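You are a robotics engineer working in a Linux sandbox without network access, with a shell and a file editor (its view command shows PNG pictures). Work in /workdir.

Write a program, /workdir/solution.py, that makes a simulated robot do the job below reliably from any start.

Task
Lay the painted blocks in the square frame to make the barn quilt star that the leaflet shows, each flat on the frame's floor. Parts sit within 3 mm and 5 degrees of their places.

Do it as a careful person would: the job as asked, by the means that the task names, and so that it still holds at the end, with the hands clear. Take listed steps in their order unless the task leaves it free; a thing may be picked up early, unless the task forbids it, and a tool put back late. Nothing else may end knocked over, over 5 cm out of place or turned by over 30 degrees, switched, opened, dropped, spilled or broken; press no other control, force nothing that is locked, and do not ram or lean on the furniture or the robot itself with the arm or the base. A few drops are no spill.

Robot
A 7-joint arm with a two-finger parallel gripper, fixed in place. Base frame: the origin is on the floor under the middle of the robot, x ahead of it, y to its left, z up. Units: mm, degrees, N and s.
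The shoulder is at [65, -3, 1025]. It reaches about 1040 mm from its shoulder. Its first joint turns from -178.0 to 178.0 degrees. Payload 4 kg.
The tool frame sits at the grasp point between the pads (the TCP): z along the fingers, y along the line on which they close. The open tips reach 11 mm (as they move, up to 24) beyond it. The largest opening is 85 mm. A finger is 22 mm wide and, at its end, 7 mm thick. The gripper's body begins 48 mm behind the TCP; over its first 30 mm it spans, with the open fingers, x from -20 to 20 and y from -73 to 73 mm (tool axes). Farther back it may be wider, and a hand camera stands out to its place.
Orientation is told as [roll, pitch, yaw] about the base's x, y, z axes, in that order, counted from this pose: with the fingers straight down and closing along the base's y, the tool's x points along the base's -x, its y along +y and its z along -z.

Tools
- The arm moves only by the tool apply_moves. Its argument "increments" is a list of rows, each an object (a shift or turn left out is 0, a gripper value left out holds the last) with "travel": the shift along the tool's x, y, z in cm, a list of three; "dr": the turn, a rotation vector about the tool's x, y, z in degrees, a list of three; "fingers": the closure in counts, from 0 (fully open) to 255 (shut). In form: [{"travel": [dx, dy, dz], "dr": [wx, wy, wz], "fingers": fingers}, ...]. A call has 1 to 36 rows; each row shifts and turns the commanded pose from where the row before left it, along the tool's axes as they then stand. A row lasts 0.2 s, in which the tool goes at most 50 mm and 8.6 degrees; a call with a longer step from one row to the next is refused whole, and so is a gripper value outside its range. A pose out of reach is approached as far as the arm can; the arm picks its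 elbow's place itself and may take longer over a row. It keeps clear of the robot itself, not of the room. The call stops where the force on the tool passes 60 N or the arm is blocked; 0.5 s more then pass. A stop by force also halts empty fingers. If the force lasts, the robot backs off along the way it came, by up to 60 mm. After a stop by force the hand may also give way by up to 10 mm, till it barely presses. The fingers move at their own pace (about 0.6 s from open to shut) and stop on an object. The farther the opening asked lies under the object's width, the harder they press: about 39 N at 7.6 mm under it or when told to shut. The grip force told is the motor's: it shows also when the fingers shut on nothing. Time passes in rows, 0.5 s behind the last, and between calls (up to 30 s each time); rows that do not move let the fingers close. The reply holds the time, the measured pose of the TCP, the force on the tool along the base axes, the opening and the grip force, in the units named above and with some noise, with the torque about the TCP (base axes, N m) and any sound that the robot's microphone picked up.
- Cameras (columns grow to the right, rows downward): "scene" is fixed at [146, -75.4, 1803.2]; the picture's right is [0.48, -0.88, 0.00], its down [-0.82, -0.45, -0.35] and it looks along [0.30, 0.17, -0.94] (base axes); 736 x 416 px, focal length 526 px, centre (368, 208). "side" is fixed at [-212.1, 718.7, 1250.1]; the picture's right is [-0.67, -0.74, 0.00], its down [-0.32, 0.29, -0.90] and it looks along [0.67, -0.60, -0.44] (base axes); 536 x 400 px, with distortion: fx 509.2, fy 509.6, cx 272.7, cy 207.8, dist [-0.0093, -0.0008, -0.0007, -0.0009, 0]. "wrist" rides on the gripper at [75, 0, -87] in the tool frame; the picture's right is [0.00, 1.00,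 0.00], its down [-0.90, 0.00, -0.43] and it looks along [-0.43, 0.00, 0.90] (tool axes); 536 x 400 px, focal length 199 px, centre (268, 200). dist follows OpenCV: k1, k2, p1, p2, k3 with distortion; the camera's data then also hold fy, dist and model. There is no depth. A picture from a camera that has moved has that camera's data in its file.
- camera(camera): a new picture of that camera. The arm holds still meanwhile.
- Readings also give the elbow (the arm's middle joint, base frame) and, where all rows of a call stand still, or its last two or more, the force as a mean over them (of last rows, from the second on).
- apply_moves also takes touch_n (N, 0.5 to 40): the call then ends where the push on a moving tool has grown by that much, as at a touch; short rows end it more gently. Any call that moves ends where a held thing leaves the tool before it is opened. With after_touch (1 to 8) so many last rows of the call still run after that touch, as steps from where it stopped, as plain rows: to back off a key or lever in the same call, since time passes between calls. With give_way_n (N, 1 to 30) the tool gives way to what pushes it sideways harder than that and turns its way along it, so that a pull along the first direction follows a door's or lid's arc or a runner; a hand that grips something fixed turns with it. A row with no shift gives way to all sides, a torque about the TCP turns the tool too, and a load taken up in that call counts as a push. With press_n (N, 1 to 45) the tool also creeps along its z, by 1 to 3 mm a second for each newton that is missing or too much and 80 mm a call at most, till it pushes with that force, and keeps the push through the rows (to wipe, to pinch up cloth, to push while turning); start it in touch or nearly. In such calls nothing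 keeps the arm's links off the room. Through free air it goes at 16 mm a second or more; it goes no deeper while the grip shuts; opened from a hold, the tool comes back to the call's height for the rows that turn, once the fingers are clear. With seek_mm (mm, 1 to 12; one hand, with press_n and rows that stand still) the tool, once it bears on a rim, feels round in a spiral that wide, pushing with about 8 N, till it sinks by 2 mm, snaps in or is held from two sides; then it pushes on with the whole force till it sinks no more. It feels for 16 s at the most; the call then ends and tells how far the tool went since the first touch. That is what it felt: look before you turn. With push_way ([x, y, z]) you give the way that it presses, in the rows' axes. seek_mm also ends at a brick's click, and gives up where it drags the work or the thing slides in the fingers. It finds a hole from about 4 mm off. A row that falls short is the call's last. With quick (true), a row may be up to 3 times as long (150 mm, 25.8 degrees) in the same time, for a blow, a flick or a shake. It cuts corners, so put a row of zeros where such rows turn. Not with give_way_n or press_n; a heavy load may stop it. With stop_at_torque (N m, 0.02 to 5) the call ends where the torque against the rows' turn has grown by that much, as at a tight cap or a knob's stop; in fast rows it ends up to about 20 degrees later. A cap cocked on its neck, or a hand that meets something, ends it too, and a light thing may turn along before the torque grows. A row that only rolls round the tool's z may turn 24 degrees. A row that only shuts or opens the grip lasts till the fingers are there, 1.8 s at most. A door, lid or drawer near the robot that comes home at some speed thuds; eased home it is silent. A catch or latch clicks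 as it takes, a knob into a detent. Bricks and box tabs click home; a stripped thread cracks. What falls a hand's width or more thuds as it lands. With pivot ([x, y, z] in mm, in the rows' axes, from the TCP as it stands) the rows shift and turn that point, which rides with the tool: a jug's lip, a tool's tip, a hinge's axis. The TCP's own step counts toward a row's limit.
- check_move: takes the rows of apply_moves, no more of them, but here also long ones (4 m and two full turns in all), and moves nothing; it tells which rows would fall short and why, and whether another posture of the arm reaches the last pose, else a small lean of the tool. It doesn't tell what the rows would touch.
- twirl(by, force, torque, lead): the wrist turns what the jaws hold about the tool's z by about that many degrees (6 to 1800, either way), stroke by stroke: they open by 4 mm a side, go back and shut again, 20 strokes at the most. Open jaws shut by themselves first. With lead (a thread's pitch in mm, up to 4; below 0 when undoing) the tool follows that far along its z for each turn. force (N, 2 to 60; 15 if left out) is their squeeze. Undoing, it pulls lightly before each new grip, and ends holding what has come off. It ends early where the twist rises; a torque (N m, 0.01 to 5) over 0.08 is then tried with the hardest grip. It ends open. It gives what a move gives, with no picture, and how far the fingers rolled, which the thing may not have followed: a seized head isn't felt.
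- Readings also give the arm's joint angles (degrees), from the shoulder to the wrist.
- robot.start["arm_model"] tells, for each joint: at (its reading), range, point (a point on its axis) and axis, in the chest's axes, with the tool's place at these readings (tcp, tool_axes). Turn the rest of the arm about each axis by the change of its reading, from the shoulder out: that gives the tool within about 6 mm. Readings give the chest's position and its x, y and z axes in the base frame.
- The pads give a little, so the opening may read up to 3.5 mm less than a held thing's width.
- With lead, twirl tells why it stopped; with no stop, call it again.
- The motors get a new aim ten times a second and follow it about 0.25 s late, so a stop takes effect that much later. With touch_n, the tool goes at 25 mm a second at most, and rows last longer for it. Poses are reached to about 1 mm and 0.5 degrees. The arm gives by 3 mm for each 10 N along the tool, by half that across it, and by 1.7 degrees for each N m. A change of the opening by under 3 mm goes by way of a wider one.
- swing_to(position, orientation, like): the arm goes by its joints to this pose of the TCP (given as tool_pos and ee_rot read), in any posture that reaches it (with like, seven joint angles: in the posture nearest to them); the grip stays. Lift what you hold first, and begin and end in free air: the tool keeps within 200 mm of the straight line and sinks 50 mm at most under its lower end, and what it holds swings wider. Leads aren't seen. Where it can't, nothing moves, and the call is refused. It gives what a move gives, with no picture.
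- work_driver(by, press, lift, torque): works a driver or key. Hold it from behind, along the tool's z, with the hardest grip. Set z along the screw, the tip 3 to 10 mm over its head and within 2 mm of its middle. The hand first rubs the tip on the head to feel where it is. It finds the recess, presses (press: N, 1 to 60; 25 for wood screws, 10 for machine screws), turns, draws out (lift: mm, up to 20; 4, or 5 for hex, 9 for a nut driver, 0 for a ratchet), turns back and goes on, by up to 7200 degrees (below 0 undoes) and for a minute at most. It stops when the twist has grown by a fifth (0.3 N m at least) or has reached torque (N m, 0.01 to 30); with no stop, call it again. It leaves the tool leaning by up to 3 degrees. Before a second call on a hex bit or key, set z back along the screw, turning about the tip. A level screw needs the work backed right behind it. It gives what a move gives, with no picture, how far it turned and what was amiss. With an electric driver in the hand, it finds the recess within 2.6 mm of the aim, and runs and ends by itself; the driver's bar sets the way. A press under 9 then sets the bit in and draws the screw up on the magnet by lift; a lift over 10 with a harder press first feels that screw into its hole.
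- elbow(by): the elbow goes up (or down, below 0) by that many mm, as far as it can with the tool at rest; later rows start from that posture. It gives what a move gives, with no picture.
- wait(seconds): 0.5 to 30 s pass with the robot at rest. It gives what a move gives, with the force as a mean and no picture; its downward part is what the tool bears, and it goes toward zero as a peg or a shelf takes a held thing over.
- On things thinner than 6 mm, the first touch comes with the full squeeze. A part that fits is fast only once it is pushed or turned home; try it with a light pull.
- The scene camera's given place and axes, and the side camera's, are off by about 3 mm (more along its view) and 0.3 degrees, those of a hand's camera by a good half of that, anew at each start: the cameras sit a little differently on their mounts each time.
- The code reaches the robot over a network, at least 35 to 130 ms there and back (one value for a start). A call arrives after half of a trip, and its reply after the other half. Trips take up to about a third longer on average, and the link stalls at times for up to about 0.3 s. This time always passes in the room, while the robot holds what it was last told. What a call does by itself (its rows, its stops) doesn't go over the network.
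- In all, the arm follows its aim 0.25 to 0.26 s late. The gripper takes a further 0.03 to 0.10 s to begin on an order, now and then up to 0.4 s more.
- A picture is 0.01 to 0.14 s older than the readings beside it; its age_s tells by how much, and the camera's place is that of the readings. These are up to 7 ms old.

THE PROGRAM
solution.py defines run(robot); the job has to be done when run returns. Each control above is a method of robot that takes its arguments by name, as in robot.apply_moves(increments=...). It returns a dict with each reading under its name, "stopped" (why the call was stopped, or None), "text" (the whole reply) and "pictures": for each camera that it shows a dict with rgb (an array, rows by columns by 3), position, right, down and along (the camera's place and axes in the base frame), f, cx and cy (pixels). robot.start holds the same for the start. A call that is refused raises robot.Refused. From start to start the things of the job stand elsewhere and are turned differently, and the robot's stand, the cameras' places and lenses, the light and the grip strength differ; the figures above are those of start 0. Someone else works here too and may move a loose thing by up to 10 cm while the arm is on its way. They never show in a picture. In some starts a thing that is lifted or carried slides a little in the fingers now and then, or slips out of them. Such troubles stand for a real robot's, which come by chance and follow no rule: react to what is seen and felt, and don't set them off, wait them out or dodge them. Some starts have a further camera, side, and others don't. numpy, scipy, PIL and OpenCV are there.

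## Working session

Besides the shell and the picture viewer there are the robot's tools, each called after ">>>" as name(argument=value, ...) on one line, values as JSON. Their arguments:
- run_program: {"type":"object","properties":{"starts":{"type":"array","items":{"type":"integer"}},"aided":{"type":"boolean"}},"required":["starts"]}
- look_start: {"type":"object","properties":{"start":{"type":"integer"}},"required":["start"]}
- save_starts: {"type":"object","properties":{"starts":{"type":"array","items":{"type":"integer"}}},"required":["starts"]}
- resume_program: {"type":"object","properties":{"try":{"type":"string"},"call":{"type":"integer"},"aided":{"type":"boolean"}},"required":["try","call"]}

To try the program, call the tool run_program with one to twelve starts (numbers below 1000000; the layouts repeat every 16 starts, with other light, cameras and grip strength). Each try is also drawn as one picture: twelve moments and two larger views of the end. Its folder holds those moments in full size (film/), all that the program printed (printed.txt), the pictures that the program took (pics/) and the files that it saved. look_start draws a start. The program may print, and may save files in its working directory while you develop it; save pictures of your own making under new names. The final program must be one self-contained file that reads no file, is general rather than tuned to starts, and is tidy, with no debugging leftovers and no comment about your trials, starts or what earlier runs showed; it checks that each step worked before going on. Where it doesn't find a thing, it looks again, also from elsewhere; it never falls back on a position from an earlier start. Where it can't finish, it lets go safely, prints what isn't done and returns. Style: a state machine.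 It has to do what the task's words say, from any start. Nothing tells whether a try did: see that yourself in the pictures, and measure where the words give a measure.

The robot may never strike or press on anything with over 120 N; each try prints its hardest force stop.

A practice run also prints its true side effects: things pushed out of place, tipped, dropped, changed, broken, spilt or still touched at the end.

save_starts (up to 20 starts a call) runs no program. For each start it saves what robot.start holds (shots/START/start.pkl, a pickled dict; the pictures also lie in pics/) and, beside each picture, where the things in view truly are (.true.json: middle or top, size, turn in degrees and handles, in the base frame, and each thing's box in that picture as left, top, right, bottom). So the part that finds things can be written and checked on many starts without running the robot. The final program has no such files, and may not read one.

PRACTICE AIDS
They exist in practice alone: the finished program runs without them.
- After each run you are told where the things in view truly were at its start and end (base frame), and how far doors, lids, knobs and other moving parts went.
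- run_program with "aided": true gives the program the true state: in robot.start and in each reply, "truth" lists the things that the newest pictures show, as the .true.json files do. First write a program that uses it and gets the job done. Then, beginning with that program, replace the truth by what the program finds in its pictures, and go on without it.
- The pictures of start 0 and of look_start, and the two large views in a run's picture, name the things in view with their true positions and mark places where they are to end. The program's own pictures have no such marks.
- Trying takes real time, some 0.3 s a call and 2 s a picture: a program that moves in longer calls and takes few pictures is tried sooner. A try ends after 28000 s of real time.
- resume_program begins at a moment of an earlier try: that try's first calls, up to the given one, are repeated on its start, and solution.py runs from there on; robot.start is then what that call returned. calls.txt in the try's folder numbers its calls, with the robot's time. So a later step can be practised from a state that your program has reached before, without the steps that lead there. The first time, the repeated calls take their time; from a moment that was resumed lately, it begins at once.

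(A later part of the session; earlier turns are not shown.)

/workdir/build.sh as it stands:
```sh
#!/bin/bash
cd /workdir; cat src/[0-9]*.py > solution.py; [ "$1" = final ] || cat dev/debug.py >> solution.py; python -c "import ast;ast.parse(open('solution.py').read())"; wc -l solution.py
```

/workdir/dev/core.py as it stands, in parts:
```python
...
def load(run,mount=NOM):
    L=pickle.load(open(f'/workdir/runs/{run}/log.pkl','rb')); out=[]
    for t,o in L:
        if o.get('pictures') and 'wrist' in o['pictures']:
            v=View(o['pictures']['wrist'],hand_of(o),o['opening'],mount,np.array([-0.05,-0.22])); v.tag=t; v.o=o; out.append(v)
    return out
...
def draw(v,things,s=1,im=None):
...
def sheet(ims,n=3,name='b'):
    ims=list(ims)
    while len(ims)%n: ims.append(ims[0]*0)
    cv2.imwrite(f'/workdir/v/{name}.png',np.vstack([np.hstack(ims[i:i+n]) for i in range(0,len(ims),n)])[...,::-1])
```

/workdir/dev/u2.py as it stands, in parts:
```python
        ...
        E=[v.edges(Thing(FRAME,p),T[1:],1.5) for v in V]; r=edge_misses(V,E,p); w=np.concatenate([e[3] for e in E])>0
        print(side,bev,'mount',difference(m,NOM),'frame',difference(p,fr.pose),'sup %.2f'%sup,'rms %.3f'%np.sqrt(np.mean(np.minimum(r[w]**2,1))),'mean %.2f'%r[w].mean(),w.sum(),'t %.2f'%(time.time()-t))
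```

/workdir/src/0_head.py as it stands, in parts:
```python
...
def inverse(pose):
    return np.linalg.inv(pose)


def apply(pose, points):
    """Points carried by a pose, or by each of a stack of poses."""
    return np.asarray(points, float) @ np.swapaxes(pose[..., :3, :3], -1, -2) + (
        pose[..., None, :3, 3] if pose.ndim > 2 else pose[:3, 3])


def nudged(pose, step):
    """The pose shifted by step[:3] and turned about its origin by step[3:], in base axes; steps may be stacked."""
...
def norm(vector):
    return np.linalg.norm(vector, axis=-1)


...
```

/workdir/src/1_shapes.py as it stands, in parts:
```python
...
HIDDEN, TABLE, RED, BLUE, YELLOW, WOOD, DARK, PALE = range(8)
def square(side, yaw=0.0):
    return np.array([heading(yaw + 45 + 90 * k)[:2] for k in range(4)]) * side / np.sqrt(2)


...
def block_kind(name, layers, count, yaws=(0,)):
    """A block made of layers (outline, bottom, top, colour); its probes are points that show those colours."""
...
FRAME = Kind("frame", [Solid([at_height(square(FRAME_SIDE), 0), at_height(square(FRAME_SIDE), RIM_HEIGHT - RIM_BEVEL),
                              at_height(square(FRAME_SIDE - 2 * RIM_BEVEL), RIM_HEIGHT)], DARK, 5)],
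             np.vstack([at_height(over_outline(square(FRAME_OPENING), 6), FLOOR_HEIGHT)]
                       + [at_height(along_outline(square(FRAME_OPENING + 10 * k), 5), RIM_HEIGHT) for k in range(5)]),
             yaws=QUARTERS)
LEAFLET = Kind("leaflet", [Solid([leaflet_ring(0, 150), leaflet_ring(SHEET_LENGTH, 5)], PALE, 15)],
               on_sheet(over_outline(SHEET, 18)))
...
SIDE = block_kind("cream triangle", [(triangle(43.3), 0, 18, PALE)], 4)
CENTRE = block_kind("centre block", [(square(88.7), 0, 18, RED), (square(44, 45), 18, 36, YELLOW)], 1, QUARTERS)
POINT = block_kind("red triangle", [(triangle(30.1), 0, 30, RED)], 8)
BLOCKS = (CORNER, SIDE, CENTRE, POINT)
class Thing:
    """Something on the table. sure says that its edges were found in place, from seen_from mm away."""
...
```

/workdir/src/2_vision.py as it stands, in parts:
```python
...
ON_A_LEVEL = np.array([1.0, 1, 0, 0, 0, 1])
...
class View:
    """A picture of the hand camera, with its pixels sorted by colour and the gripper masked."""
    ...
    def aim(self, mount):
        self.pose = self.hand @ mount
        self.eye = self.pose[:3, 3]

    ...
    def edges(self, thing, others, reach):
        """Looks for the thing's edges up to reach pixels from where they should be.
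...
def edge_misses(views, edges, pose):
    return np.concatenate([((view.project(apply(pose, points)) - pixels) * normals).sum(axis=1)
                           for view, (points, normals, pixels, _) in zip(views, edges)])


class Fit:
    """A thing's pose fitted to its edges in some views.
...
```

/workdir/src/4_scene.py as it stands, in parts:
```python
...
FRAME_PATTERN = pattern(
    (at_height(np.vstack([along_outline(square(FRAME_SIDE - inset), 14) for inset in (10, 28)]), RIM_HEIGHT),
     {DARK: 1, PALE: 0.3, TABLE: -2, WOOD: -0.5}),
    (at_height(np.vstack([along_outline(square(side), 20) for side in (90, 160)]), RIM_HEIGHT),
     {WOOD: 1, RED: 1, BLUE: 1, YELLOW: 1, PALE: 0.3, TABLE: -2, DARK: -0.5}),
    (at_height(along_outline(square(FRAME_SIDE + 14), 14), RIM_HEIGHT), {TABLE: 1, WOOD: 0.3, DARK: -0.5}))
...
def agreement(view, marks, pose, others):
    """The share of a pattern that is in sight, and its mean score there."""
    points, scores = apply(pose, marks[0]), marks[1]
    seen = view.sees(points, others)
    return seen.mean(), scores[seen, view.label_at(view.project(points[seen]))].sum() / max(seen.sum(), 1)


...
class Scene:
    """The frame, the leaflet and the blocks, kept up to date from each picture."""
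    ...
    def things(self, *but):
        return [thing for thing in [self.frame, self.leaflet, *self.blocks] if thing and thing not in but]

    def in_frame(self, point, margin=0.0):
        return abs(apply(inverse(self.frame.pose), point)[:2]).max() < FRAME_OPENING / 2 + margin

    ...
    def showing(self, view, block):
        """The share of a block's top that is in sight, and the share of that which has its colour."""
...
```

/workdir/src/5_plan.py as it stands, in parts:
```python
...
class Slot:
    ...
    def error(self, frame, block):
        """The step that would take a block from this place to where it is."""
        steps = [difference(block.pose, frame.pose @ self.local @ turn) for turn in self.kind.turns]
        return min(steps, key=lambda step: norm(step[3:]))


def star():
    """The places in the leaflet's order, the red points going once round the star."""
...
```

```bash
cd /workdir; cat >> dev/core.py <<'EOF'
from PIL import Image
BYNAME={k.name:k for k in (FRAME,LEAFLET,*BLOCKS)}
class Run:
    """looks of a run made with the debug wrapper"""
    def __init__(s,run):
        s.dir=glob.glob(f'/workdir/runs/{run}*')[0]; d=pickle.load(open(s.dir+'/dev.pkl','rb')); s.looks=d['looks']; s.log=d['log']
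        s.files=sorted(glob.glob(s.dir+'/pics/*_wrist.png'))[1:]; s.ns=[l['n'] for l in s.looks]
    def idx(s,n): return int(np.argmin(abs(np.array(s.ns)-n)))
    def view(s,n):
        i=s.idx(n); l=s.looks[i]; f=s.files[i]; j=json.load(open(f[:-4]+'.json'))
        v=View(dict(rgb=np.array(Image.open(f).convert('RGB')),f=j['f'],cx=j['cx'],cy=j['cy']),l['hand'],l['opening'],l['mount'],l['tint']); v.l=l; v.n=l['n']; v.o=l; return v
    def scene(s,n,after=False):
        i=min(s.idx(n)+after,len(s.looks)-1); l=s.looks[i]; sc=Scene(); T=[t and Thing(BYNAME[t[0]],t[1].copy(),t[2],t[3]) for t in l['things']]
        sc.frame,sc.leaflet,sc.blocks=T[0],T[1],T[2:]; sc.tabletop[:]=(norm(sc.spots)>200)&(norm(sc.spots)<950); sc.block=None if l['block'] is None else sc.blocks[l['block']]; sc.in_hand=l['in_hand']
        return sc
    def show(s,ns,scale=1,n=3,after=True,name='b',crop=None,lines=True):
        ims=[]
        for k in ns:
            v=s.view(k); sc=s.scene(k,after)
            if sc.in_hand is not None and sc.block: sc.block.pose=v.hand@sc.in_hand
            im=draw(v,sc.things() if lines else [],scale)
            if crop: im=np.ascontiguousarray(im[int(crop[1]*scale):int(crop[3]*scale),int(crop[0]*scale):int(crop[2]*scale)])
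            cv2.putText(im,str(v.n),(5,20),0,.7,(255,255,0),2); ims.append(im)
        sheet(ims,n,name)
EOF
cat > dev/w1.py <<'EOF'
from core import *
R=Run('011'); print(len(R.files),len(R.looks)); print(R.ns)
R.show([247,250,254,274,610,616],scale=1.2,n=2,crop=(0,0,536,330))
EOF
cd dev; python w1.py; cat ../runs/011_start2/pics/010_wrist.json; ls ../runs/011_start2/pics | sed -n 5,12p
```

```text
131 131
[4, 6, 8, 12, 14, 16, 18, 20, 22, 24, 26, 28, 31, 34, 37, 39, 52, 54, 57, 63, 66, 68, 80, 82, 86, 92, 95, 97, 104, 106, 110, 113, 116, 118, 125, 127, 130, 134, 137, 139, 160, 162, 166, 168, 171, 173, 186, 188, 191, 195, 198, 200, 215, 217, 220, 222, 224, 227, 230, 233, 235, 245, 247, 251, 253, 256, 258, 274, 276, 279, 282, 285, 287, 300, 302, 306, 312, 315, 317, 323, 325, 342, 344, 347, 350, 353, 355, 375, 377, 381, 387, 390, 392, 411, 413, 416, 422, 425, 427, 442, 444, 448, 450, 453, 455, 469, 471, 483, 485, 495, 497, 515, 517, 520, 523, 526, 528, 542, 544, 566, 568, 572, 575, 578, 580, 590, 592, 610, 612, 614, 616]
{"position": [538.8, 56.4, 1000.8], "right": [0.1136, -0.9936, -0.0012], "down": [-0.8957, -0.1028, 0.4326], "along": [-0.43, -0.0481, -0.9015], "f": 199.3, "cx": 268.0, "cy": 200.0, "age_s": 0.044}000_wrist.json
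000_wrist.png
005_wrist.json
005_wrist.png
007_wrist.json
007_wrist.png
010_wrist.json
010_wrist.png
```

View /workdir/v/b.png

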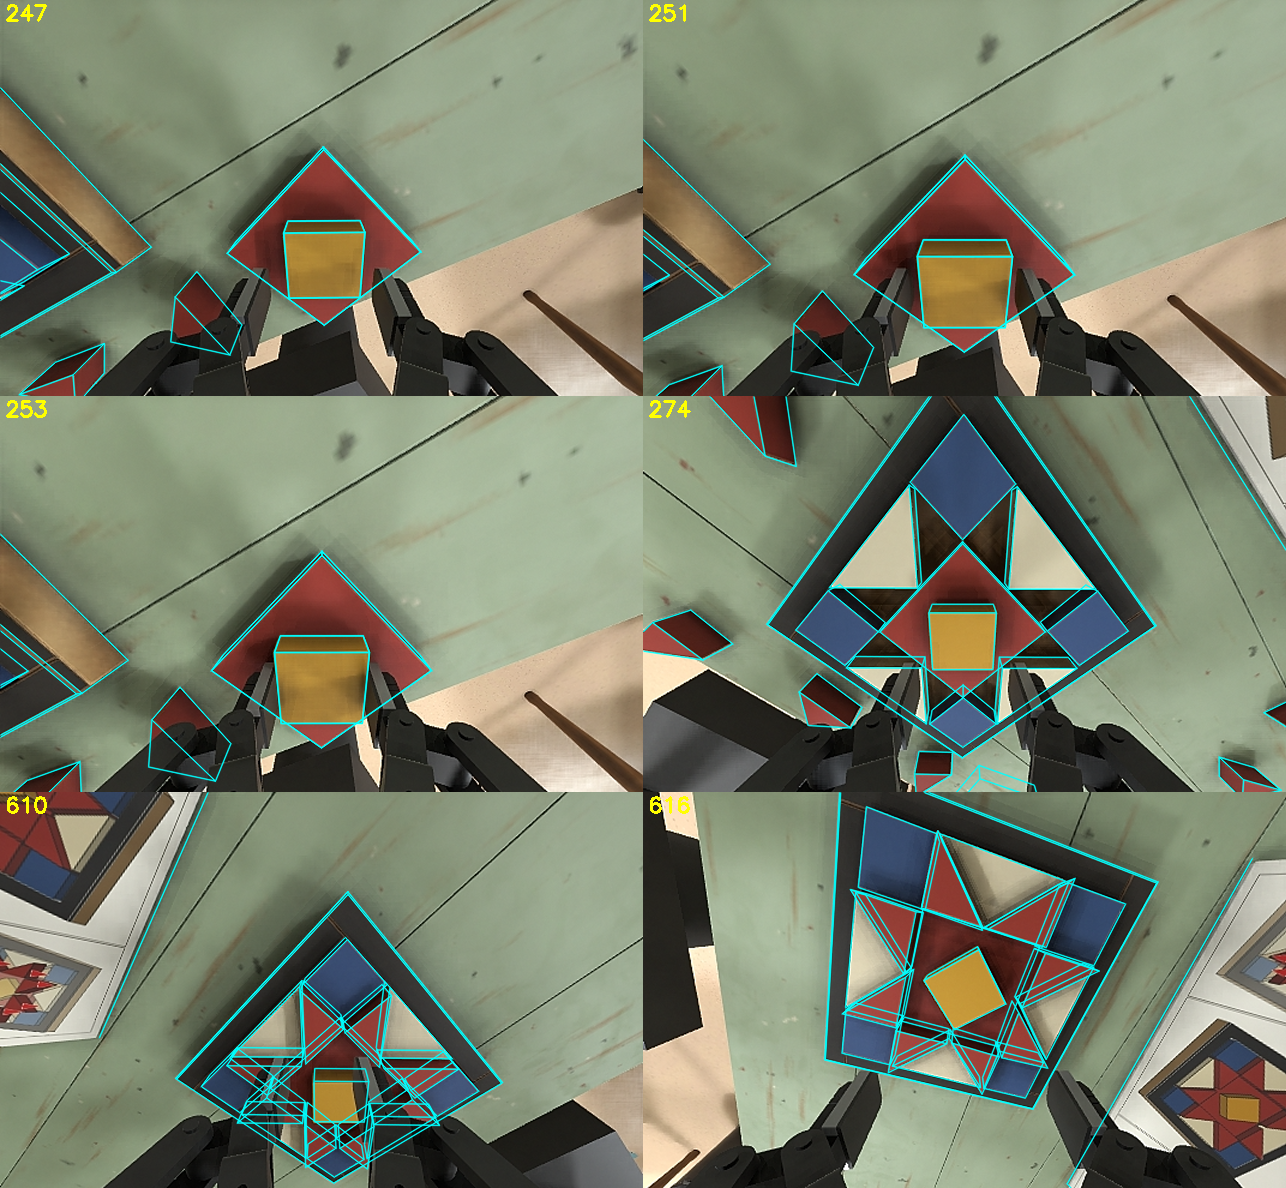

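```bash
cd /workdir/dev; cat > w2.py <<'EOF'
from core import *
R=Run('011')
s=R.scene(251,True); c=[b for b in s.blocks if b.kind is CENTRE][0]
W=[R.view(n) for n in (247,251,127,130,134,188,191)]
W=[v for v in W if s.showing(v,c)[0]>0.5]; print([(v.n,round(norm(v.eye-c.place))) for v in W])
def test(ps,ph,ks,kh):
    k=block_kind('c',[(square(ps),0,ph,RED),(square(ks,45),ph,kh,YELLOW)],1); o=[t for t in s.things(c)]
    f=Fit(Thing(k,c.pose),W,o,3*ON_A_LEVEL); E=[v.edges(Thing(k,f.pose),o,3) for v in W]; r=edge_misses(W,E,f.pose); w=np.concatenate([e[3] for e in E])
    return np.mean(np.where(w>0,np.minimum(r**2,1),1))
x=[88.7,18,44,36]
print(test(*x))
for it in range(3):
    for i in range(4):
        c_=[(test(*(x[:i]+[x[i]+d]+x[i+1:])),x[i]+d) for d in np.array([-1,-.5,0,.5,1])/(it+1)]; x[i]=min(c_)[1]
    print(x,min(c_)[0])
sl=star()[8]
for l in R.looks:
    if l['n']>270:
        s=R.scene(l['n']); c=[b for b in s.blocks if b.kind is CENTRE and s.in_frame(b.place)][0]; v=R.view(l['n'])
        if s.showing(v,c)[0]>0.4 and norm(v.eye-c.place)<220:
            ff=Fit(s.frame,[v],s.things(s.frame),3*ON_A_LEVEL); f=Fit(c,[v],s.things(c),3*ON_A_LEVEL)
            print(l['n'],sl.error(s.frame,c)[[0,1,5]],sl.error(Thing(FRAME,ff.pose),Thing(CENTRE,f.pose))[[0,1,5]],'%.2f'%f.support,ff.pose[:2,3])
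EOF
python w2.py
```

```text
[(247, 171), (251, 153), (127, 251)]
0.18900681251474385
[np.float64(88.2), np.float64(18.0), np.float64(44.0), np.float64(36.0)] 0.18124620401292663
[np.float64(88.45), np.float64(18.0), np.float64(44.0), np.float64(36.0)] 0.1568956088968514
[np.float64(88.45), np.float64(18.0), np.float64(44.0), np.float64(36.0)] 0.1568956088968514
274 [-0.05 -0.3  -0.  ] [-0.29 -0.48  0.22] 0.96 [478.06  49.94]
285 [-0.36 -0.55  0.26] [-0.03 -0.98  0.31] 0.87 [477.7   49.86]
300 [-0.36 -0.55  0.26] [-0.06 -0.93  0.35] 0.96 [477.56  50.  ]
315 [-0.08 -0.93  0.33] [-0.38 -0.53  0.28] 0.89 [477.84  49.64]
317 [-0.37 -0.53  0.28] [-0.34 -0.55  0.13] 0.89 [477.94  49.69]
323 [-0.33 -0.55  0.14] [-0.24 -0.51  0.18] 0.89 [478.21  49.4 ]
325 [-0.24 -0.51  0.17] [-0.36 -0.56  0.22] 0.86 [477.8   49.61]
342 [-0.36 -0.55  0.21] [-0.46 -0.57  0.25] 0.84 [477.94  49.58]
390 [-0.43 -0.57  0.24] [-0.87 -0.75  0.53] 0.92 [478.17  49.53]
392 [-0.86 -0.74  0.5 ] [-0.84 -0.82  0.47] 0.89 [478.13  49.59]
411 [-0.85 -0.79  0.48] [-0.84 -0.76  0.37] 0.90 [478.43  49.56]
425 [-0.84 -0.76  0.39] [-0.47 -0.84  0.17] 0.91 [478.09  49.91]
427 [-0.5  -0.84  0.21] [-0.47 -0.94  0.21] 0.90 [478.18  49.93]
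442 [-0.48 -0.95  0.23] [ 0.04 -0.93  0.41] 0.92 [478.31  49.84]
453 [ 0.02 -0.93  0.39] [-0.05 -1.06  0.15] 0.89 [477.91  49.95]
455 [-0.06 -1.06  0.22] [-0.15 -0.94 -0.04] 0.87 [477.92  49.89]
469 [-0.15 -0.95  0.05] [-0.2  -0.91 -0.22] 0.80 [478.25  50.01]
471 [-0.2  -0.91 -0.17] [-0.3  -0.97 -0.14] 0.87 [478.27  50.08]
483 [-0.31 -0.97 -0.14] [-0.08 -0.55 -0.13] 0.86 [477.96  49.71]
485 [-0.1  -0.56 -0.16] [-0.09 -0.6  -0.19] 0.85 [478.    49.74]
495 [-0.09 -0.59 -0.18] [-0.15 -0.53 -0.09] 0.91 [477.93  49.82]
497 [-0.15 -0.53 -0.12] [-0.06 -0.59 -0.15] 0.93 [477.92  49.99]
515 [-0.05 -0.58 -0.14] [0.14 0.23 0.5 ] 0.86 [478.18  49.83]
612 [0.16 0.21 0.36] [-0.4   1.89  0.19] 0.83 [478.04  49.87]
614 [-0.39  1.69  0.23] [-0.11  2.02  0.2 ] 0.93 [478.05  50.04]
616 [-0.14  2.01  0.22] [-0.44  2.21  0.34] 0.94 [477.84  49.89]
```

```bash
cd /workdir; sed -i 's/square(88.7)/square(88.6)/' src/1_shapes.py; ./build.sh
```

```text
1542 solution.py
```

>>> run_program(starts=[0,1,3,4,5,6,7,8], aided=true)

```text
start 0: the program ran to its end; ended at 789 s after 609 calls; force stops 0; side effects: none; picture: runs/012_start0/film.png
truly, at the start (base frame, mm): square quilt frame middle [528.0, 100.0, 757.0], turned -90.0 degrees; blue square block middle [360.0, -274.0, 749.0], turned 125.0 degrees; large cream triangle middle [524.0, -270.0, 749.0], turned 81.0 degrees; small red triangle middle [661.0, -210.0, 755.0], turned -26.0 degrees; small red triangle middle [597.0, -111.0, 755.0], turned -40.0 degrees; blue square block middle [372.0, 150.0, 749.0], turned 142.0 degrees; large cream triangle middle [485.0, -72.0, 749.0], turned -57.0 degrees; small red triangle middle [675.0, -102.0, 755.0], turned -79.0 degrees; small red triangle middle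 [330.0, 68.0, 755.0], turned 137.0 degrees; blue square block middle [337.0, 488.0, 749.0], turned 54.0 degrees; large cream triangle middle [593.0, 275.0, 749.0], turned 116.0 degrees; small red triangle middle [616.0, 372.0, 755.0], turned 136.0 degrees; small red triangle middle [527.0, 438.0, 755.0], turned -57.0 degrees; blue square block middle [387.0, 316.0, 749.0], turned -71.0 degrees; large cream triangle middle [473.0, 314.0, 749.0], turned 62.0 degrees; small red triangle middle [697.0, 402.0, 755.0], turned -171.0 degrees
truly, at the end (base frame, mm): square quilt frame middle [528.0, 100.0, 757.0], turned -90.0 degrees; blue square block middle [596.0, 32.0, 776.0], turned 180.0 degrees; large cream triangle middle [531.0, 31.0, 776.0], turned 0.0 degrees; small red triangle middle [661.0, -210.0, 755.0], turned -26.0 degrees; small red triangle middle [471.0, 134.0, 782.0], turned -45.0 degrees; blue square block middle [460.0, 168.0, 776.0], turned 90.0 degrees; large cream triangle middle [597.0, 101.0, 776.0], turned 90.0 degrees; small red triangle middle [675.0, -102.0, 755.0], turned -79.0 degrees; small red triangle middle [495.0, 156.0, 782.0], turned 135.0 degrees; blue square block middle [596.0, 166.0, 776.0], turned 0.0 degrees; large cream triangle middle [529.0, 169.0, 776.0], turned 180.0 degrees; small red triangle middle [616.0, 372.0, 755.0], turned 136.0 degrees; small red triangle middle [527.0, 438.0, 755.0], turned -57.0 degrees; blue square block middle [460.0, 32.0, 776.0], turned -90.0 degrees; large cream triangle middle [459.0, 99.0, 776.0], turned -90.0 degrees; small red triangle middle [697.0, 402.0, 755.0], turned -171.0 degrees
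Not finished (no way to take hold of a cream triangle).

start 1: the program ran to its end; ended at 897 s after 710 calls; force stops 0; side effects: none; picture: runs/012_start1/film.png
truly, at the start (base frame, mm): square quilt frame middle [524.0, 12.0, 757.0], turned -99.0 degrees; blue square block middle [313.0, -315.0, 749.0], turned -5.0 degrees; large cream triangle middle [405.0, -496.0, 749.0], turned 131.0 degrees; small red triangle middle [567.0, -278.0, 755.0], turned 109.0 degrees; small red triangle middle [620.0, -385.0, 755.0], turned 110.0 degrees; blue square block middle [334.0, 173.0, 749.0], turned -5.0 degrees; large cream triangle middle [481.0, -190.0, 749.0], turned -107.0 degrees; small red triangle middle [601.0, -160.0, 755.0], turned -9.0 degrees; small red triangle middle [445.0, -362.0, 755.0], turned 109.0 degrees; blue square block middle [427.0, 271.0, 749.0], turned -84.0 degrees; large cream triangle middle [323.0, 322.0, 749.0], turned 134.0 degrees; small red triangle middle [780.0, 329.0, 755.0], turned 86.0 degrees; small red triangle middle [536.0, 199.0, 755.0], turned -47.0 degrees; blue square block middle [420.0, 379.0, 749.0], turned 177.0 degrees; large cream triangle middle [319.0, -89.0, 749.0], turned -37.0 degrees; small red triangle middle [328.0, 446.0, 755.0], turned -57.0 degrees
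truly, at the end (base frame, mm): square quilt frame middle [525.0, 12.0, 757.0], turned -99.0 degrees; blue square block middle [603.0, 69.0, 776.0], turned -9.0 degrees; large cream triangle middle [592.0, 2.0, 776.0], turned 81.0 degrees; small red triangle middle [464.0, -12.0, 782.0], turned -144.0 degrees; small red triangle middle [587.0, 38.0, 782.0], turned 36.0 degrees; blue square block middle [468.0, 88.0, 776.0], turned -9.0 degrees; large cream triangle middle [514.0, -55.0, 776.0], turned -9.0 degrees; small red triangle middle [474.0, 53.0, 782.0], turned -54.0 degrees; small red triangle middle [484.0, -39.0, 782.0], turned 36.0 degrees; blue square block middle [448.0, -44.0, 776.0], turned -99.0 degrees; large cream triangle middle [457.0, 23.0, 776.0], turned -98.0 degrees; small red triangle middle [567.0, 66.0, 782.0], turned -144.0 degrees; small red triangle middle [499.0, 72.0, 782.0], turned 126.0 degrees; blue square block middle [581.0, -65.0, 776.0], turned 171.0 degrees; large cream triangle middle [531.0, 81.0, 776.0], turned 171.0 degrees; small red triangle middle [577.0, -30.0, 782.0], turned 127.0 degrees
Not finished (no way to take hold of a cream triangle).

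start 3: the program ran to its end; ended at 1045 s after 728 calls; force stops 0; side effects: none; picture: runs/012_start3/film.png
truly, at the start (base frame, mm): square quilt frame middle [441.0, 443.0, 757.0], turned 134.0 degrees; blue square block middle [527.0, 37.0, 749.0], turned -59.0 degrees; large cream triangle middle [720.0, 146.0, 749.0], turned 177.0 degrees; small red triangle middle [723.0, 280.0, 755.0], turned 67.0 degrees; small red triangle middle [651.0, 332.0, 755.0], turned -86.0 degrees; blue square block middle [72.0, 564.0, 749.0], turned 80.0 degrees; large cream triangle middle [622.0, 85.0, 749.0], turned 42.0 degrees; small red triangle middle [866.0, 336.0, 755.0], turned -67.0 degrees; small red triangle middle [552.0, 302.0, 755.0], turned 98.0 degrees; blue square block middle [122.0, 480.0, 749.0], turned -60.0 degrees; large cream triangle middle [347.0, 724.0, 749.0], turned -54.0 degrees; small red triangle middle [171.0, 402.0, 755.0], turned 168.0 degrees; small red triangle middle [202.0, 699.0, 755.0], turned -6.0 degrees; blue square block middle [238.0, 336.0, 749.0], turned -89.0 degrees; large cream triangle middle [216.0, 506.0, 749.0], turned 167.0 degrees; small red triangle middle [122.0, 626.0, 755.0], turned 170.0 degrees
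truly, at the end (base frame, mm): square quilt frame middle [441.0, 443.0, 757.0], turned 134.0 degrees; blue square block middle [536.0, 442.0, 776.0], turned -46.0 degrees; large cream triangle middle [391.0, 396.0, 776.0], turned -46.0 degrees; small red triangle middle [423.0, 380.0, 782.0], turned -90.0 degrees; small red triangle middle [378.0, 461.0, 782.0], turned 179.0 degrees; blue square block middle [439.0, 349.0, 776.0], turned 44.0 degrees; large cream triangle middle [394.0, 493.0, 776.0], turned -136.0 degrees; small red triangle middle [866.0, 336.0, 755.0], turned -67.0 degrees; small red triangle middle [426.0, 506.0, 782.0], turned -93.0 degrees; blue square block middle [346.0, 445.0, 776.0], turned -46.0 degrees; large cream triangle middle [487.0, 393.0, 776.0], turned 44.0 degrees; small red triangle middle [376.0, 427.0, 782.0], turned -1.0 degrees; small red triangle middle [456.0, 380.0, 782.0], turned 89.0 degrees; blue square block middle [443.0, 538.0, 776.0], turned -137.0 degrees; large cream triangle middle [490.0, 490.0, 776.0], turned 134.0 degrees; small red triangle middle [561.0, 310.0, 755.0], turned -2.0 degrees
Not finished (no way to take hold of a cream triangle).

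start 4: the program ran to its end; ended at 871 s after 709 calls; force stops 0; side effects: quilt goose is still touched; picture: runs/012_start4/film.png
truly, at the start (base frame, mm): square quilt frame middle [446.0, 64.0, 757.0], turned -86.0 degrees; blue square block middle [324.0, -376.0, 749.0], turned 68.0 degrees; large cream triangle middle [684.0, -248.0, 749.0], turned 80.0 degrees; small red triangle middle [451.0, -177.0, 755.0], turned 175.0 degrees; small red triangle middle [628.0, 110.0, 755.0], turned -107.0 degrees; blue square block middle [323.0, 585.0, 749.0], turned -164.0 degrees; large cream triangle middle [373.0, -276.0, 749.0], turned 95.0 degrees; small red triangle middle [516.0, -290.0, 755.0], turned 178.0 degrees; small red triangle middle [574.0, -126.0, 755.0], turned 129.0 degrees; blue square block middle [298.0, 283.0, 749.0], turned 116.0 degrees; large cream triangle middle [667.0, 457.0, 749.0], turned -155.0 degrees; small red triangle middle [665.0, 347.0, 755.0], turned -52.0 degrees; small red triangle middle [397.0, 440.0, 755.0], turned -116.0 degrees; blue square block middle [280.0, 106.0, 749.0], turned 98.0 degrees; large cream triangle middle [478.0, 261.0, 749.0], turned -112.0 degrees; small red triangle middle [388.0, 291.0, 755.0], turned -81.0 degrees
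truly, at the end (base frame, mm): square quilt frame middle [446.0, 64.0, 757.0], turned -86.0 degrees; blue square block middle [385.0, -8.0, 776.0], turned 94.0 degrees; large cream triangle middle [379.0, 59.0, 776.0], turned -86.0 degrees; small red triangle middle [451.0, -177.0, 755.0], turned 175.0 degrees; small red triangle middle [628.0, 110.0, 755.0], turned -107.0 degrees; blue square block middle [519.0, 2.0, 776.0], turned -176.0 degrees; large cream triangle middle [442.0, 132.0, 776.0], turned -176.0 degrees; small red triangle middle [516.0, -290.0, 755.0], turned 178.0 degrees; small red triangle middle [574.0, -126.0, 755.0], turned 129.0 degrees; blue square block middle [374.0, 125.0, 776.0], turned 94.0 degrees; large cream triangle middle [551.0, 329.0, 769.0], turned -142.0 degrees; small red triangle middle [665.0, 347.0, 755.0], turned -52.0 degrees; small red triangle middle [397.0, 440.0, 755.0], turned -116.0 degrees; blue square block middle [509.0, 136.0, 776.0], turned 94.0 degrees; large cream triangle middle [513.0, 68.0, 776.0], turned 94.0 degrees; small red triangle middle [388.0, 291.0, 755.0], turned -81.0 degrees
Not finished (too many tries: setting a block aside).

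start 5: the program ran to its end; ended at 875 s after 754 calls; force stops 0; side effects: none; picture: runs/012_start5/film.png
truly, at the start (base frame, mm): square quilt frame middle [546.0, 90.0, 757.0], turned -88.0 degrees; blue square block middle [558.0, -191.0, 749.0], turned 165.0 degrees; large cream triangle middle [415.0, -272.0, 749.0], turned -118.0 degrees; small red triangle middle [660.0, -86.0, 755.0], turned 139.0 degrees; small red triangle middle [379.0, 56.0, 755.0], turned -122.0 degrees; blue square block middle [366.0, 536.0, 749.0], turned 63.0 degrees; large cream triangle middle [533.0, -101.0, 749.0], turned -90.0 degrees; small red triangle middle [618.0, -270.0, 755.0], turned -105.0 degrees; small red triangle middle [762.0, -206.0, 755.0], turned 150.0 degrees; blue square block middle [380.0, 377.0, 749.0], turned -138.0 degrees; large cream triangle middle [569.0, 388.0, 749.0], turned 2.0 degrees; small red triangle middle [527.0, 268.0, 755.0], turned 104.0 degrees; small red triangle middle [770.0, 487.0, 755.0], turned -138.0 degrees; blue square block middle [383.0, 275.0, 749.0], turned -94.0 degrees; large cream triangle middle [368.0, 144.0, 749.0], turned -176.0 degrees; small red triangle middle [662.0, 352.0, 755.0], turned 151.0 degrees
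truly, at the end (base frame, mm): square quilt frame middle [546.0, 90.0, 757.0], turned -88.0 degrees; blue square block middle [477.0, 155.0, 776.0], turned -178.0 degrees; large cream triangle middle [549.0, 21.0, 776.0], turned 2.0 degrees; small red triangle middle [511.0, 145.0, 782.0], turned 137.0 degrees; small red triangle middle [603.0, 126.0, 782.0], turned 47.0 degrees; blue square block middle [616.0, 26.0, 776.0], turned 2.0 degrees; large cream triangle middle [546.0, 158.0, 776.0], turned -178.0 degrees; small red triangle middle [618.0, -270.0, 755.0], turned -105.0 degrees; small red triangle middle [762.0, -206.0, 755.0], turned 150.0 degrees; blue square block middle [481.0, 19.0, 776.0], turned -178.0 degrees; large cream triangle middle [478.0, 90.0, 776.0], turned -88.0 degrees; small red triangle middle [578.0, 147.0, 782.0], turned -132.0 degrees; small red triangle middle [770.0, 487.0, 755.0], turned -138.0 degrees; blue square block middle [612.0, 160.0, 776.0], turned -88.0 degrees; large cream triangle middle [615.0, 92.0, 776.0], turned 92.0 degrees; small red triangle middle [490.0, 54.0, 782.0], turned -133.0 degrees
Not finished (no way to take hold of a cream triangle).

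start 6: the program ran to its end; ended at 695 s after 576 calls; force stops 0; side effects: none; picture: runs/012_start6/film.png
truly, at the start (base frame, mm): square quilt frame middle [402.0, 57.0, 757.0], turned -88.0 degrees; blue square block middle [328.0, -276.0, 749.0], turned -99.0 degrees; large cream triangle middle [551.0, -349.0, 749.0], turned -128.0 degrees; small red triangle middle [567.0, -185.0, 755.0], turned 95.0 degrees; small red triangle middle [592.0, 102.0, 755.0], turned -62.0 degrees; blue square block middle [661.0, 323.0, 749.0], turned -158.0 degrees; large cream triangle middle [455.0, -107.0, 749.0], turned 0.0 degrees; small red triangle middle [662.0, 28.0, 755.0], turned 107.0 degrees; small red triangle middle [352.0, -383.0, 755.0], turned -123.0 degrees; blue square block middle [374.0, 248.0, 749.0], turned 28.0 degrees; large cream triangle middle [527.0, 246.0, 749.0], turned -164.0 degrees; small red triangle middle [468.0, 563.0, 755.0], turned -29.0 degrees; small red triangle middle [627.0, 416.0, 755.0], turned -43.0 degrees; blue square block middle [362.0, 493.0, 749.0], turned 112.0 degrees; large cream triangle middle [395.0, 404.0, 749.0], turned -45.0 degrees; small red triangle middle [533.0, 431.0, 755.0], turned -119.0 degrees
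truly, at the end (base frame, mm): square quilt frame middle [402.0, 57.0, 757.0], turned -88.0 degrees; blue square block middle [334.0, 122.0, 776.0], turned -88.0 degrees; large cream triangle middle [405.0, -11.0, 776.0], turned 1.0 degrees; small red triangle middle [368.0, 111.0, 782.0], turned 138.0 degrees; small red triangle middle [458.0, 93.0, 782.0], turned 46.0 degrees; blue square block middle [337.0, -13.0, 776.0], turned 92.0 degrees; large cream triangle middle [471.0, 59.0, 776.0], turned 92.0 degrees; small red triangle middle [434.0, 114.0, 782.0], turned -132.0 degrees; small red triangle middle [461.0, 25.0, 782.0], turned 137.0 degrees; blue square block middle [468.0, 127.0, 776.0], turned 2.0 degrees; large cream triangle middle [400.0, 125.0, 776.0], turned -178.0 degrees; small red triangle middle [438.0, 1.0, 782.0], turned -44.0 degrees; small red triangle middle [370.0, -2.0, 782.0], turned 47.0 degrees; blue square block middle [473.0, -8.0, 776.0], turned 92.0 degrees; large cream triangle middle [334.0, 55.0, 776.0], turned -88.0 degrees; small red triangle middle [347.0, 22.0, 782.0], turned -133.0 degrees
The star is laid.

start 7: the program ran to its end; ended at 808 s after 630 calls; force stops 0; side effects: none; picture: runs/012_start7/film.png
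truly, at the start (base frame, mm): square quilt frame middle [445.0, 16.0, 757.0], turned -178.0 degrees; blue square block middle [718.0, -338.0, 749.0], turned 61.0 degrees; large cream triangle middle [297.0, -405.0, 749.0], turned 77.0 degrees; small red triangle middle [402.0, -345.0, 755.0], turned -124.0 degrees; small red triangle middle [309.0, -295.0, 755.0], turned -136.0 degrees; blue square block middle [526.0, 406.0, 749.0], turned -33.0 degrees; large cream triangle middle [425.0, -457.0, 749.0], turned 29.0 degrees; small red triangle middle [361.0, -178.0, 755.0], turned 48.0 degrees; small red triangle middle [275.0, -89.0, 755.0], turned 48.0 degrees; blue square block middle [388.0, 266.0, 749.0], turned 21.0 degrees; large cream triangle middle [289.0, 151.0, 749.0], turned -95.0 degrees; small red triangle middle [480.0, 270.0, 755.0], turned -96.0 degrees; small red triangle middle [480.0, 189.0, 755.0], turned -120.0 degrees; blue square block middle [333.0, 375.0, 749.0], turned -30.0 degrees; large cream triangle middle [576.0, 183.0, 749.0], turned 166.0 degrees; small red triangle middle [673.0, 335.0, 755.0], turned 40.0 degrees
truly, at the end (base frame, mm): square quilt frame middle [445.0, 16.0, 757.0], turned -178.0 degrees; blue square block middle [515.0, -49.0, 776.0], turned 92.0 degrees; large cream triangle middle [376.0, 15.0, 776.0], turned -88.0 degrees; small red triangle middle [504.0, -15.0, 782.0], turned 136.0 degrees; small red triangle middle [389.0, -18.0, 782.0], turned -132.0 degrees; blue square block middle [380.0, -53.0, 776.0], turned -88.0 degrees; large cream triangle middle [447.0, -52.0, 776.0], turned 2.0 degrees; small red triangle middle [411.0, 71.0, 782.0], turned 137.0 degrees; small red triangle middle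 [475.0, 74.0, 782.0], turned -134.0 degrees; blue square block middle [510.0, 86.0, 776.0], turned 1.0 degrees; large cream triangle middle [514.0, 19.0, 776.0], turned 92.0 degrees; small red triangle middle [386.0, 48.0, 782.0], turned -43.0 degrees; small red triangle middle [500.0, 51.0, 782.0], turned 47.0 degrees; blue square block middle [376.0, 81.0, 776.0], turned -88.0 degrees; large cream triangle middle [442.0, 85.0, 776.0], turned -178.0 degrees; small red triangle middle [414.0, -42.0, 782.0], turned 47.0 degrees
The star is laid.

start 8: the program ran to its end; ended at 773 s after 659 calls; force stops 0; side effects: none; picture: runs/012_start8/film.png
truly, at the start (base frame, mm): square quilt frame middle [479.0, 392.0, 757.0], turned 47.0 degrees; blue square block middle [589.0, -4.0, 749.0], turned -147.0 degrees; large cream triangle middle [650.0, 143.0, 749.0], turned 121.0 degrees; small red triangle middle [391.0, 152.0, 755.0], turned 117.0 degrees; small red triangle middle [693.0, 242.0, 755.0], turned -103.0 degrees; blue square block middle [158.0, 451.0, 749.0], turned 107.0 degrees; large cream triangle middle [746.0, 328.0, 749.0], turned -51.0 degrees; small red triangle middle [600.0, 229.0, 755.0], turned -36.0 degrees; small red triangle middle [676.0, 405.0, 755.0], turned 142.0 degrees; blue square block middle [158.0, 714.0, 749.0], turned -96.0 degrees; large cream triangle middle [123.0, 550.0, 749.0], turned 32.0 degrees; small red triangle middle [213.0, 779.0, 755.0], turned -79.0 degrees; small red triangle middle [286.0, 692.0, 755.0], turned -96.0 degrees; blue square block middle [352.0, 261.0, 749.0], turned -171.0 degrees; large cream triangle middle [350.0, 583.0, 749.0], turned -4.0 degrees; small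 red triangle middle [269.0, 421.0, 755.0], turned 95.0 degrees
truly, at the end (base frame, mm): square quilt frame middle [479.0, 392.0, 757.0], turned 47.0 degrees; blue square block middle [482.0, 296.0, 776.0], turned -133.0 degrees; large cream triangle middle [429.0, 439.0, 776.0], turned -133.0 degrees; small red triangle middle [416.0, 374.0, 782.0], turned 2.0 degrees; small red triangle middle [463.0, 329.0, 782.0], turned -88.0 degrees; blue square block middle [383.0, 389.0, 776.0], turned 47.0 degrees; large cream triangle middle [529.0, 345.0, 776.0], turned 47.0 degrees; small red triangle middle [460.0, 457.0, 782.0], turned -87.0 degrees; small red triangle middle [494.0, 456.0, 782.0], turned 92.0 degrees; blue square block middle [575.0, 395.0, 776.0], turned -133.0 degrees; large cream triangle middle [432.0, 342.0, 776.0], turned -43.0 degrees; small red triangle middle [213.0, 779.0, 755.0], turned -79.0 degrees; small red triangle middle [544.0, 378.0, 782.0], turned 2.0 degrees; blue square block middle [477.0, 488.0, 776.0], turned -133.0 degrees; large cream triangle middle [525.0, 441.0, 776.0], turned 137.0 degrees; small red triangle middle [415.0, 406.0, 782.0], turned -178.0 degrees
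Not finished (no way to take hold of a red triangle).
```

```bash
cd /workdir; cat > dev/tr.sh <<'EOF'
#!/bin/bash
# condensed trace: tr.sh run [from-call] [to-call]
f=$(ls -d /workdir/runs/$1*|head -1)/trace.txt
awk -v a=${2:-0} -v b=${3:-99999} '$1>=a && $1<=b || $1!~/^[0-9]+$/' $f | grep -v -E ' (carry|check|insert) t' | sed -e 's/stop stopped in row [0-9]*: the force on the tool changed by as much as was asked; the commanded pos*/touch/' -e 's/  */ /g' -e '/ grasp /s/ \[.*//' | cut -c1-150
EOF
chmod +x dev/tr.sh; for s in 0 1 3 5 8; do echo == $s; grep -E ' (lost|new|examine|frame moved|look_around|put_aside|recover|back_off|REACH|end)' runs/012_start$s/trace.txt | cut -c1-70 | sed 's/  */ /g'| head -24; done
```

```text
== 0
28 frame moved [0.5 1.4 0.1]
60 frame moved [-1.3 1.4 -0.0]
84 recover_from_slip t116
87 new blue [400.3 -234.5 740.0] True
87 look_around t120 blue [387.8 -234.4 740.0 0.0 0.0]
167 frame moved [1.2 -1.5 0.1]
176 frame moved [-1.2 1.9 -0.3]
218 examine t272 crea [484.5 -70.9 740.0 -56.4 0.0]
226 look_around t291 crea [484.8 -72.6 740.2 -56.4 1.2]
226 examine t291 crea [484.8 -72.6 740.2 -56.4 1.2]
234 look_around t309 crea [484.9 -74.3 740.1 -57.0 0.8]
234 examine t309 crea [484.9 -74.3 740.1 -57.0 0.8]
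247 look_around t332 crea [483.9 -72.2 740.1 -56.3 1.7]
247 examine t332 crea [483.9 -72.2 740.1 -56.3 1.7]
255 look_around t350 crea [485.0 -74.3 740.5 -56.8 0.6]
255 examine t350 crea [485.0 -74.3 740.5 -56.8 0.6]
263 look_around t367 crea [485.1 -74.1 739.6 -56.6 0.5]
263 examine t367 crea [485.1 -74.1 739.6 -56.6 0.5]
271 look_around t385 crea [485.0 -73.6 740.1 -56.5 1.2]
271 examine t385 crea [485.0 -73.6 740.1 -56.5 1.2]
279 look_around t403 crea [484.9 -73.8 739.8 -56.5 0.7]
279 examine t403 crea [484.9 -73.8 739.8 -56.5 0.7]
287 look_around t421 crea [485.0 -73.7 740.3 -56.5 0.6]
287 examine t421 crea [485.0 -73.7 740.3 -56.5 0.6]
== 1
204 examine t264 crea [476.7 -183.8 739.9 27.8 0.0]
508 lost red [620.2 -384.5 739.9]
508 new red [675.5 -351.2 739.9] True
508 look_around t631 red [620.2 -384.5 739.9 110.9 0.0]
586 new crea [864.0 144.9 739.9] True
593 put_aside t742 red [779.7 329.7 739.8 85.8 0.3]
679 lost crea [538.2 78.9 766.9]
686 examine t851 red [567.9 64.6 766.9 -143.1 0.0]
704 examine t885 red [569.1 64.5 767.8 -143.5 2.2]
710 end {'step': 147, "feeling for the frame's floor": 1, 'calibrating
== 3
30 frame moved [-1.5 0.5 0.2]
32 frame moved [1.1 -1.7 0.0]
32 lost crea [932.6 89.5 739.9]
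34 new crea [231.5 241.0 739.9] False
61 new crea [37.3 425.8 739.9] False
84 lost crea [37.3 425.8 739.9]
84 new crea [15.3 457.0 739.9] True
87 new crea [-87.9 551.3 739.9] False
107 new crea [277.7 199.5 739.9] False
107 new crea [465.7 -2.8 739.9] False
129 new crea [142.0 321.1 739.9] True
164 look_around t228 crea [142.0 321.1 739.9 135.3 0.0]
166 lost crea [786.9 -56.4 739.9]
182 lost cent [483.2 218.2 739.9]
200 new cent [483.0 218.5 739.9] True
200 new cent [483.1 218.4 739.9] True
236 new crea [400.4 53.6 739.9] False
236 look_around t320 crea [465.8 -2.5 739.9 135.2 0.0]
236 examine t320 crea [231.5 241.0 739.9 0.1 0.0]
244 look_around t339 crea [336.1 127.0 739.9 135.3 0.0]
244 examine t339 crea [277.7 199.5 739.9 -18.1 0.0]
250 examine t354 crea [142.0 321.1 739.9 135.3 0.0]
256 examine t370 crea [336.1 127.0 739.9 135.3 0.0]
262 examine t387 crea [400.4 53.6 739.9 135.2 0.0]
== 5
8 frame moved [1.6 -0.5 -0.1]
69 lost cent [373.4 -96.6 740.0]
81 new cent [373.4 -96.2 740.0] True
81 new cent [373.5 -96.2 740.0] True
92 lost crea [527.0 -123.2 740.0]
92 new crea [533.4 -100.8 740.0] True
285 frame moved [0.1 -1.5 0.1]
688 lost cent [373.8 -96.7 740.0]
754 end {'step': 126, "feeling for the frame's floor": 1, 'calibrating
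== 8
8 frame moved [-1.6 -1.4 0.0]
22 frame moved [-2.0 -1.8 -0.0]
24 frame moved [1.5 2.0 0.0]
26 frame moved [1.8 0.7 0.0]
28 frame moved [-1.9 0.6 0.0]
39 frame moved [1.0 -1.5 0.1]
141 frame moved [2.5 1.8 0.1]
150 frame moved [-2.0 -1.4 0.0]
234 put_aside t293 crea [745.8 326.9 740.2 -50.0 0.0]
354 frame moved [-1.6 0.0 -0.1]
367 frame moved [2.0 0.2 -0.1]
418 lost red [392.1 151.8 740.1]
423 new red [392.3 152.2 740.1] True
659 frame moved [1.7 -0.5 0.0]
659 end {'step': 134, "feeling for the frame's floor": 1, 'calibrating
```

```bash
cd /workdir; for s in 0 1 3 4 5 6 7 8; do python - <<EOF
import json
j=json.load(open('runs/012_start$s/pics/000_wrist.json')); print($s,{k:v for k,v in j.items() if k not in('position','right','down','along')})
EOF
grep mount runs/012_start$s/trace.txt; done; grep -l dist shots/*/pics/*wrist.json; dev/tr.sh 012_start0 0 60
```

```text
0 {'f': 199.3, 'cx': 268.0, 'cy': 200.0, 'age_s': 0.031}
20    mount [76.5 0.4 -89.2] frame [527.9 100.0 740.0 90.2]
1 {'f': 199.3, 'cx': 268.0, 'cy': 200.0, 'age_s': 0.02}
20    mount [75.0 0.8 -85.9] frame [524.3 12.3 739.9 81.1]
3 {'f': 199.3, 'cx': 268.0, 'cy': 200.0, 'age_s': 0.038}
20    mount [74.7 0.4 -88.1] frame [440.5 443.3 739.9 43.8]
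4 {'f': 199.3, 'cx': 268.0, 'cy': 200.0, 'age_s': 0.028}
20    mount [74.7 0.4 -85.1] frame [446.1 63.6 740.2 4.3]
5 {'f': 199.3, 'cx': 268.0, 'cy': 200.0, 'age_s': 0.029}
20    mount [73.4 -0.7 -83.8] frame [546.0 89.9 740.0 2.2]
6 {'f': 199.3, 'cx': 268.0, 'cy': 200.0, 'age_s': 0.033}
20    mount [73.9 0.0 -82.8] frame [402.5 56.6 739.8 1.6]
7 {'f': 199.3, 'cx': 268.0, 'cy': 200.0, 'age_s': 0.035}
22    mount [75.5 -0.3 -85.0] frame [445.2 16.6 740.0 2.3]
8 {'f': 199.3, 'cx': 268.0, 'cy': 200.0, 'age_s': 0.109}
20    mount [76.7 -0.6 -88.5] frame [478.9 392.0 740.1 47.3]
0 begin t0
2 find_frame t8
4 find_leaflet t9
6 feel_floor t11
10 touch [527.6, 100.5, 790.8] [-0.3, 0.9, 0.5]
12 calibrate t22
20 mount [76.5 0.4 -89.2] frame [527.9 100.0 740.0 90.2]
20 survey t38
26 approach t49 blue [371.9 149.3 740.0 -37.3 0.0]
28 frame moved [0.5 1.4 0.1]
28 grasp t54 slot 0 direct w44 lean 0 cost 0 open 49
42 touch [460.0, 167.2, 798.6] [0.3, 1.0, 0.6]
42 release t69 blue [460.7 167.5 778.0 -89.3 0.0]
46 PLACED 0 [-0.6 0.3 0.0 0.0 0.0 -0.4] True True
46 approach t73 blue [386.8 316.2 740.0 19.3 0.0]
48 grasp t76 slot 1 direct w44 lean 0 cost 0 open 56
60 frame moved [-1.3 1.4 -0.0]
```

```bash
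cd /workdir/dev; cat > w3.py <<'EOF'
from core import *
from scipy.optimize import least_squares
for run in sys.argv[1:]:
    R=Run(run); ns=[n for n in R.ns if 10<n<200]; m0=R.looks[-1]['mount']; fr=R.scene(24).frame; D=[]
    for n in ns:
        v=R.view(n); v.aim(m0); s=R.scene(n,True)
        if s.in_hand is not None: s.block.pose=v.hand@s.in_hand
        o=s.things(s.frame) if n>20 else []
        if agreement(v,FRAME_PATTERN,fr.pose,o)[0]<0.4: continue
        f=Fit(fr,[v],o,3*ON_A_LEVEL); e=v.edges(Thing(FRAME,f.pose),o,1.5); k=e[3]>0.5
        if k.sum()>30: D.append((v,[x[k] for x in e],f))
    def res(x,sel,per=False):
        p=np.zeros(15); p[sel]=x; P=nudged(fr.pose,[p[0],p[1],p[14],0,0,p[2]]); m=nudged(m0,p[3:9]); out=[]
        for v,e,_ in D:
            l=apply(inverse(v.hand@m)@P,e[0]); q=l[:,:2]/l[:,2:]; q=q*(1+p[10]*.01*(q**2).sum(1))[:,None]
            out.append(((q*(v.focal+p[9])+v.centre+p[11:13]-e[2])*e[1]).sum(1)+p[13])
        return out if per else np.concatenate(out)
    print(run,len(D),'rms now %.2f'%np.sqrt(np.mean(res(np.zeros(3),[0,1,2])**2)),m0[:3,3])
    for name,sel in (('mount',range(9)),('+z',[*range(9),14]),('+f',range(10)),('+f,z',[*range(10),14]),('+f,k1',range(11)),('+bias',[*range(9),13]),('all',range(15))):
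        sel=list(sel); r=least_squares(res,np.zeros(len(sel)),args=(sel,),loss='soft_l1',f_scale=.4); print('  ',name,'rms %.3f'%np.sqrt(np.mean(r.fun**2)),r.x)
EOF
python w3.py 012_start0 012_start8 012_start6
```

```text
012_start0 25 rms now 1.14 [ 76.52   0.41 -89.25]
   mount rms 0.467 [ 1.15  0.36 -0.16 -0.48  0.22  0.1   0.01  0.12  0.12]
   +z rms 0.452 [ 1.18  0.35 -0.17 -0.28  0.22  4.24  0.01  0.06  0.13 -4.06]
   +f rms 0.461 [ 1.16  0.38 -0.16 -0.59  0.18  0.47  0.    0.11  0.11 -0.48]
   +f,z rms 0.449 [ 1.19  0.36 -0.16 -0.39  0.18  4.12  0.    0.06  0.12 -0.38 -3.65]
   +f,k1 rms 0.454 [ 1.13  0.4  -0.16 -0.55  0.19  0.16  0.01  0.13  0.12 -0.46  0.18]
   +bias rms 0.431 [ 1.1   0.39 -0.17 -0.54  0.26  0.44  0.02  0.11  0.12 -0.29]
   all rms 0.423 [ 1.12  0.38 -0.17 -0.41  0.37  2.8  -0.01  0.1   0.12 -0.03  0.03  0.27 -0.1  -0.24 -2.38]
012_start8 27 rms now 2.17 [ 76.71  -0.62 -88.51]
   mount rms 0.337 [ 2.08  1.61 -0.4  -0.37  0.5  -0.03 -0.02  0.09  0.45]
   +z rms 0.334 [ 2.09  1.62 -0.39 -0.3   0.5   1.02 -0.02  0.07  0.44 -1.01]
   +f rms 0.335 [ 2.09  1.61 -0.39 -0.42  0.51  0.12 -0.02  0.09  0.45 -0.19]
   +f,z rms 0.333 [ 2.1   1.62 -0.39 -0.34  0.51  0.92 -0.02  0.07  0.44 -0.13 -0.81]
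   +f,k1 rms 0.332 [ 2.09  1.63 -0.39 -0.36  0.5  -0.03 -0.02  0.09  0.44 -0.21  0.11]
   +bias rms 0.317 [ 2.09  1.64 -0.39 -0.4   0.5   0.16 -0.02  0.09  0.44 -0.18]
   all rms 0.315 [ 2.1   1.66 -0.38 -0.29  0.55  1.28 -0.03  0.09  0.43  0.08  0.01  0.13 -0.1  -0.17 -1.15]
012_start6 26 rms now 2.11 [ 73.92   0.04 -82.83]
   mount rms 0.326 [-1.67 -1.64  0.26  0.3  -0.53  0.01 -0.02 -0.06 -0.34]
   +z rms 0.326 [-1.67 -1.64  0.26  0.32 -0.54  0.27 -0.02 -0.07 -0.34 -0.25]
   +f rms 0.326 [-1.67 -1.64  0.26  0.26 -0.53  0.1  -0.02 -0.06 -0.34 -0.13]
   +f,z rms 0.325 [-1.67 -1.64  0.26  0.27 -0.54  0.35 -0.02 -0.06 -0.34 -0.13 -0.24]
   +f,k1 rms 0.317 [-1.67 -1.62  0.25  0.38 -0.53 -0.18 -0.02 -0.06 -0.33 -0.06  0.16]
   +bias rms 0.301 [-1.65 -1.63  0.25  0.29 -0.52  0.25 -0.02 -0.07 -0.33 -0.2 ]
   all rms 0.285 [-1.64 -1.6   0.25  0.39 -0.4  -3.71 -0.02 -0.15 -0.34  0.81  0.07  0.14  0.64 -0.31  3.24]
```

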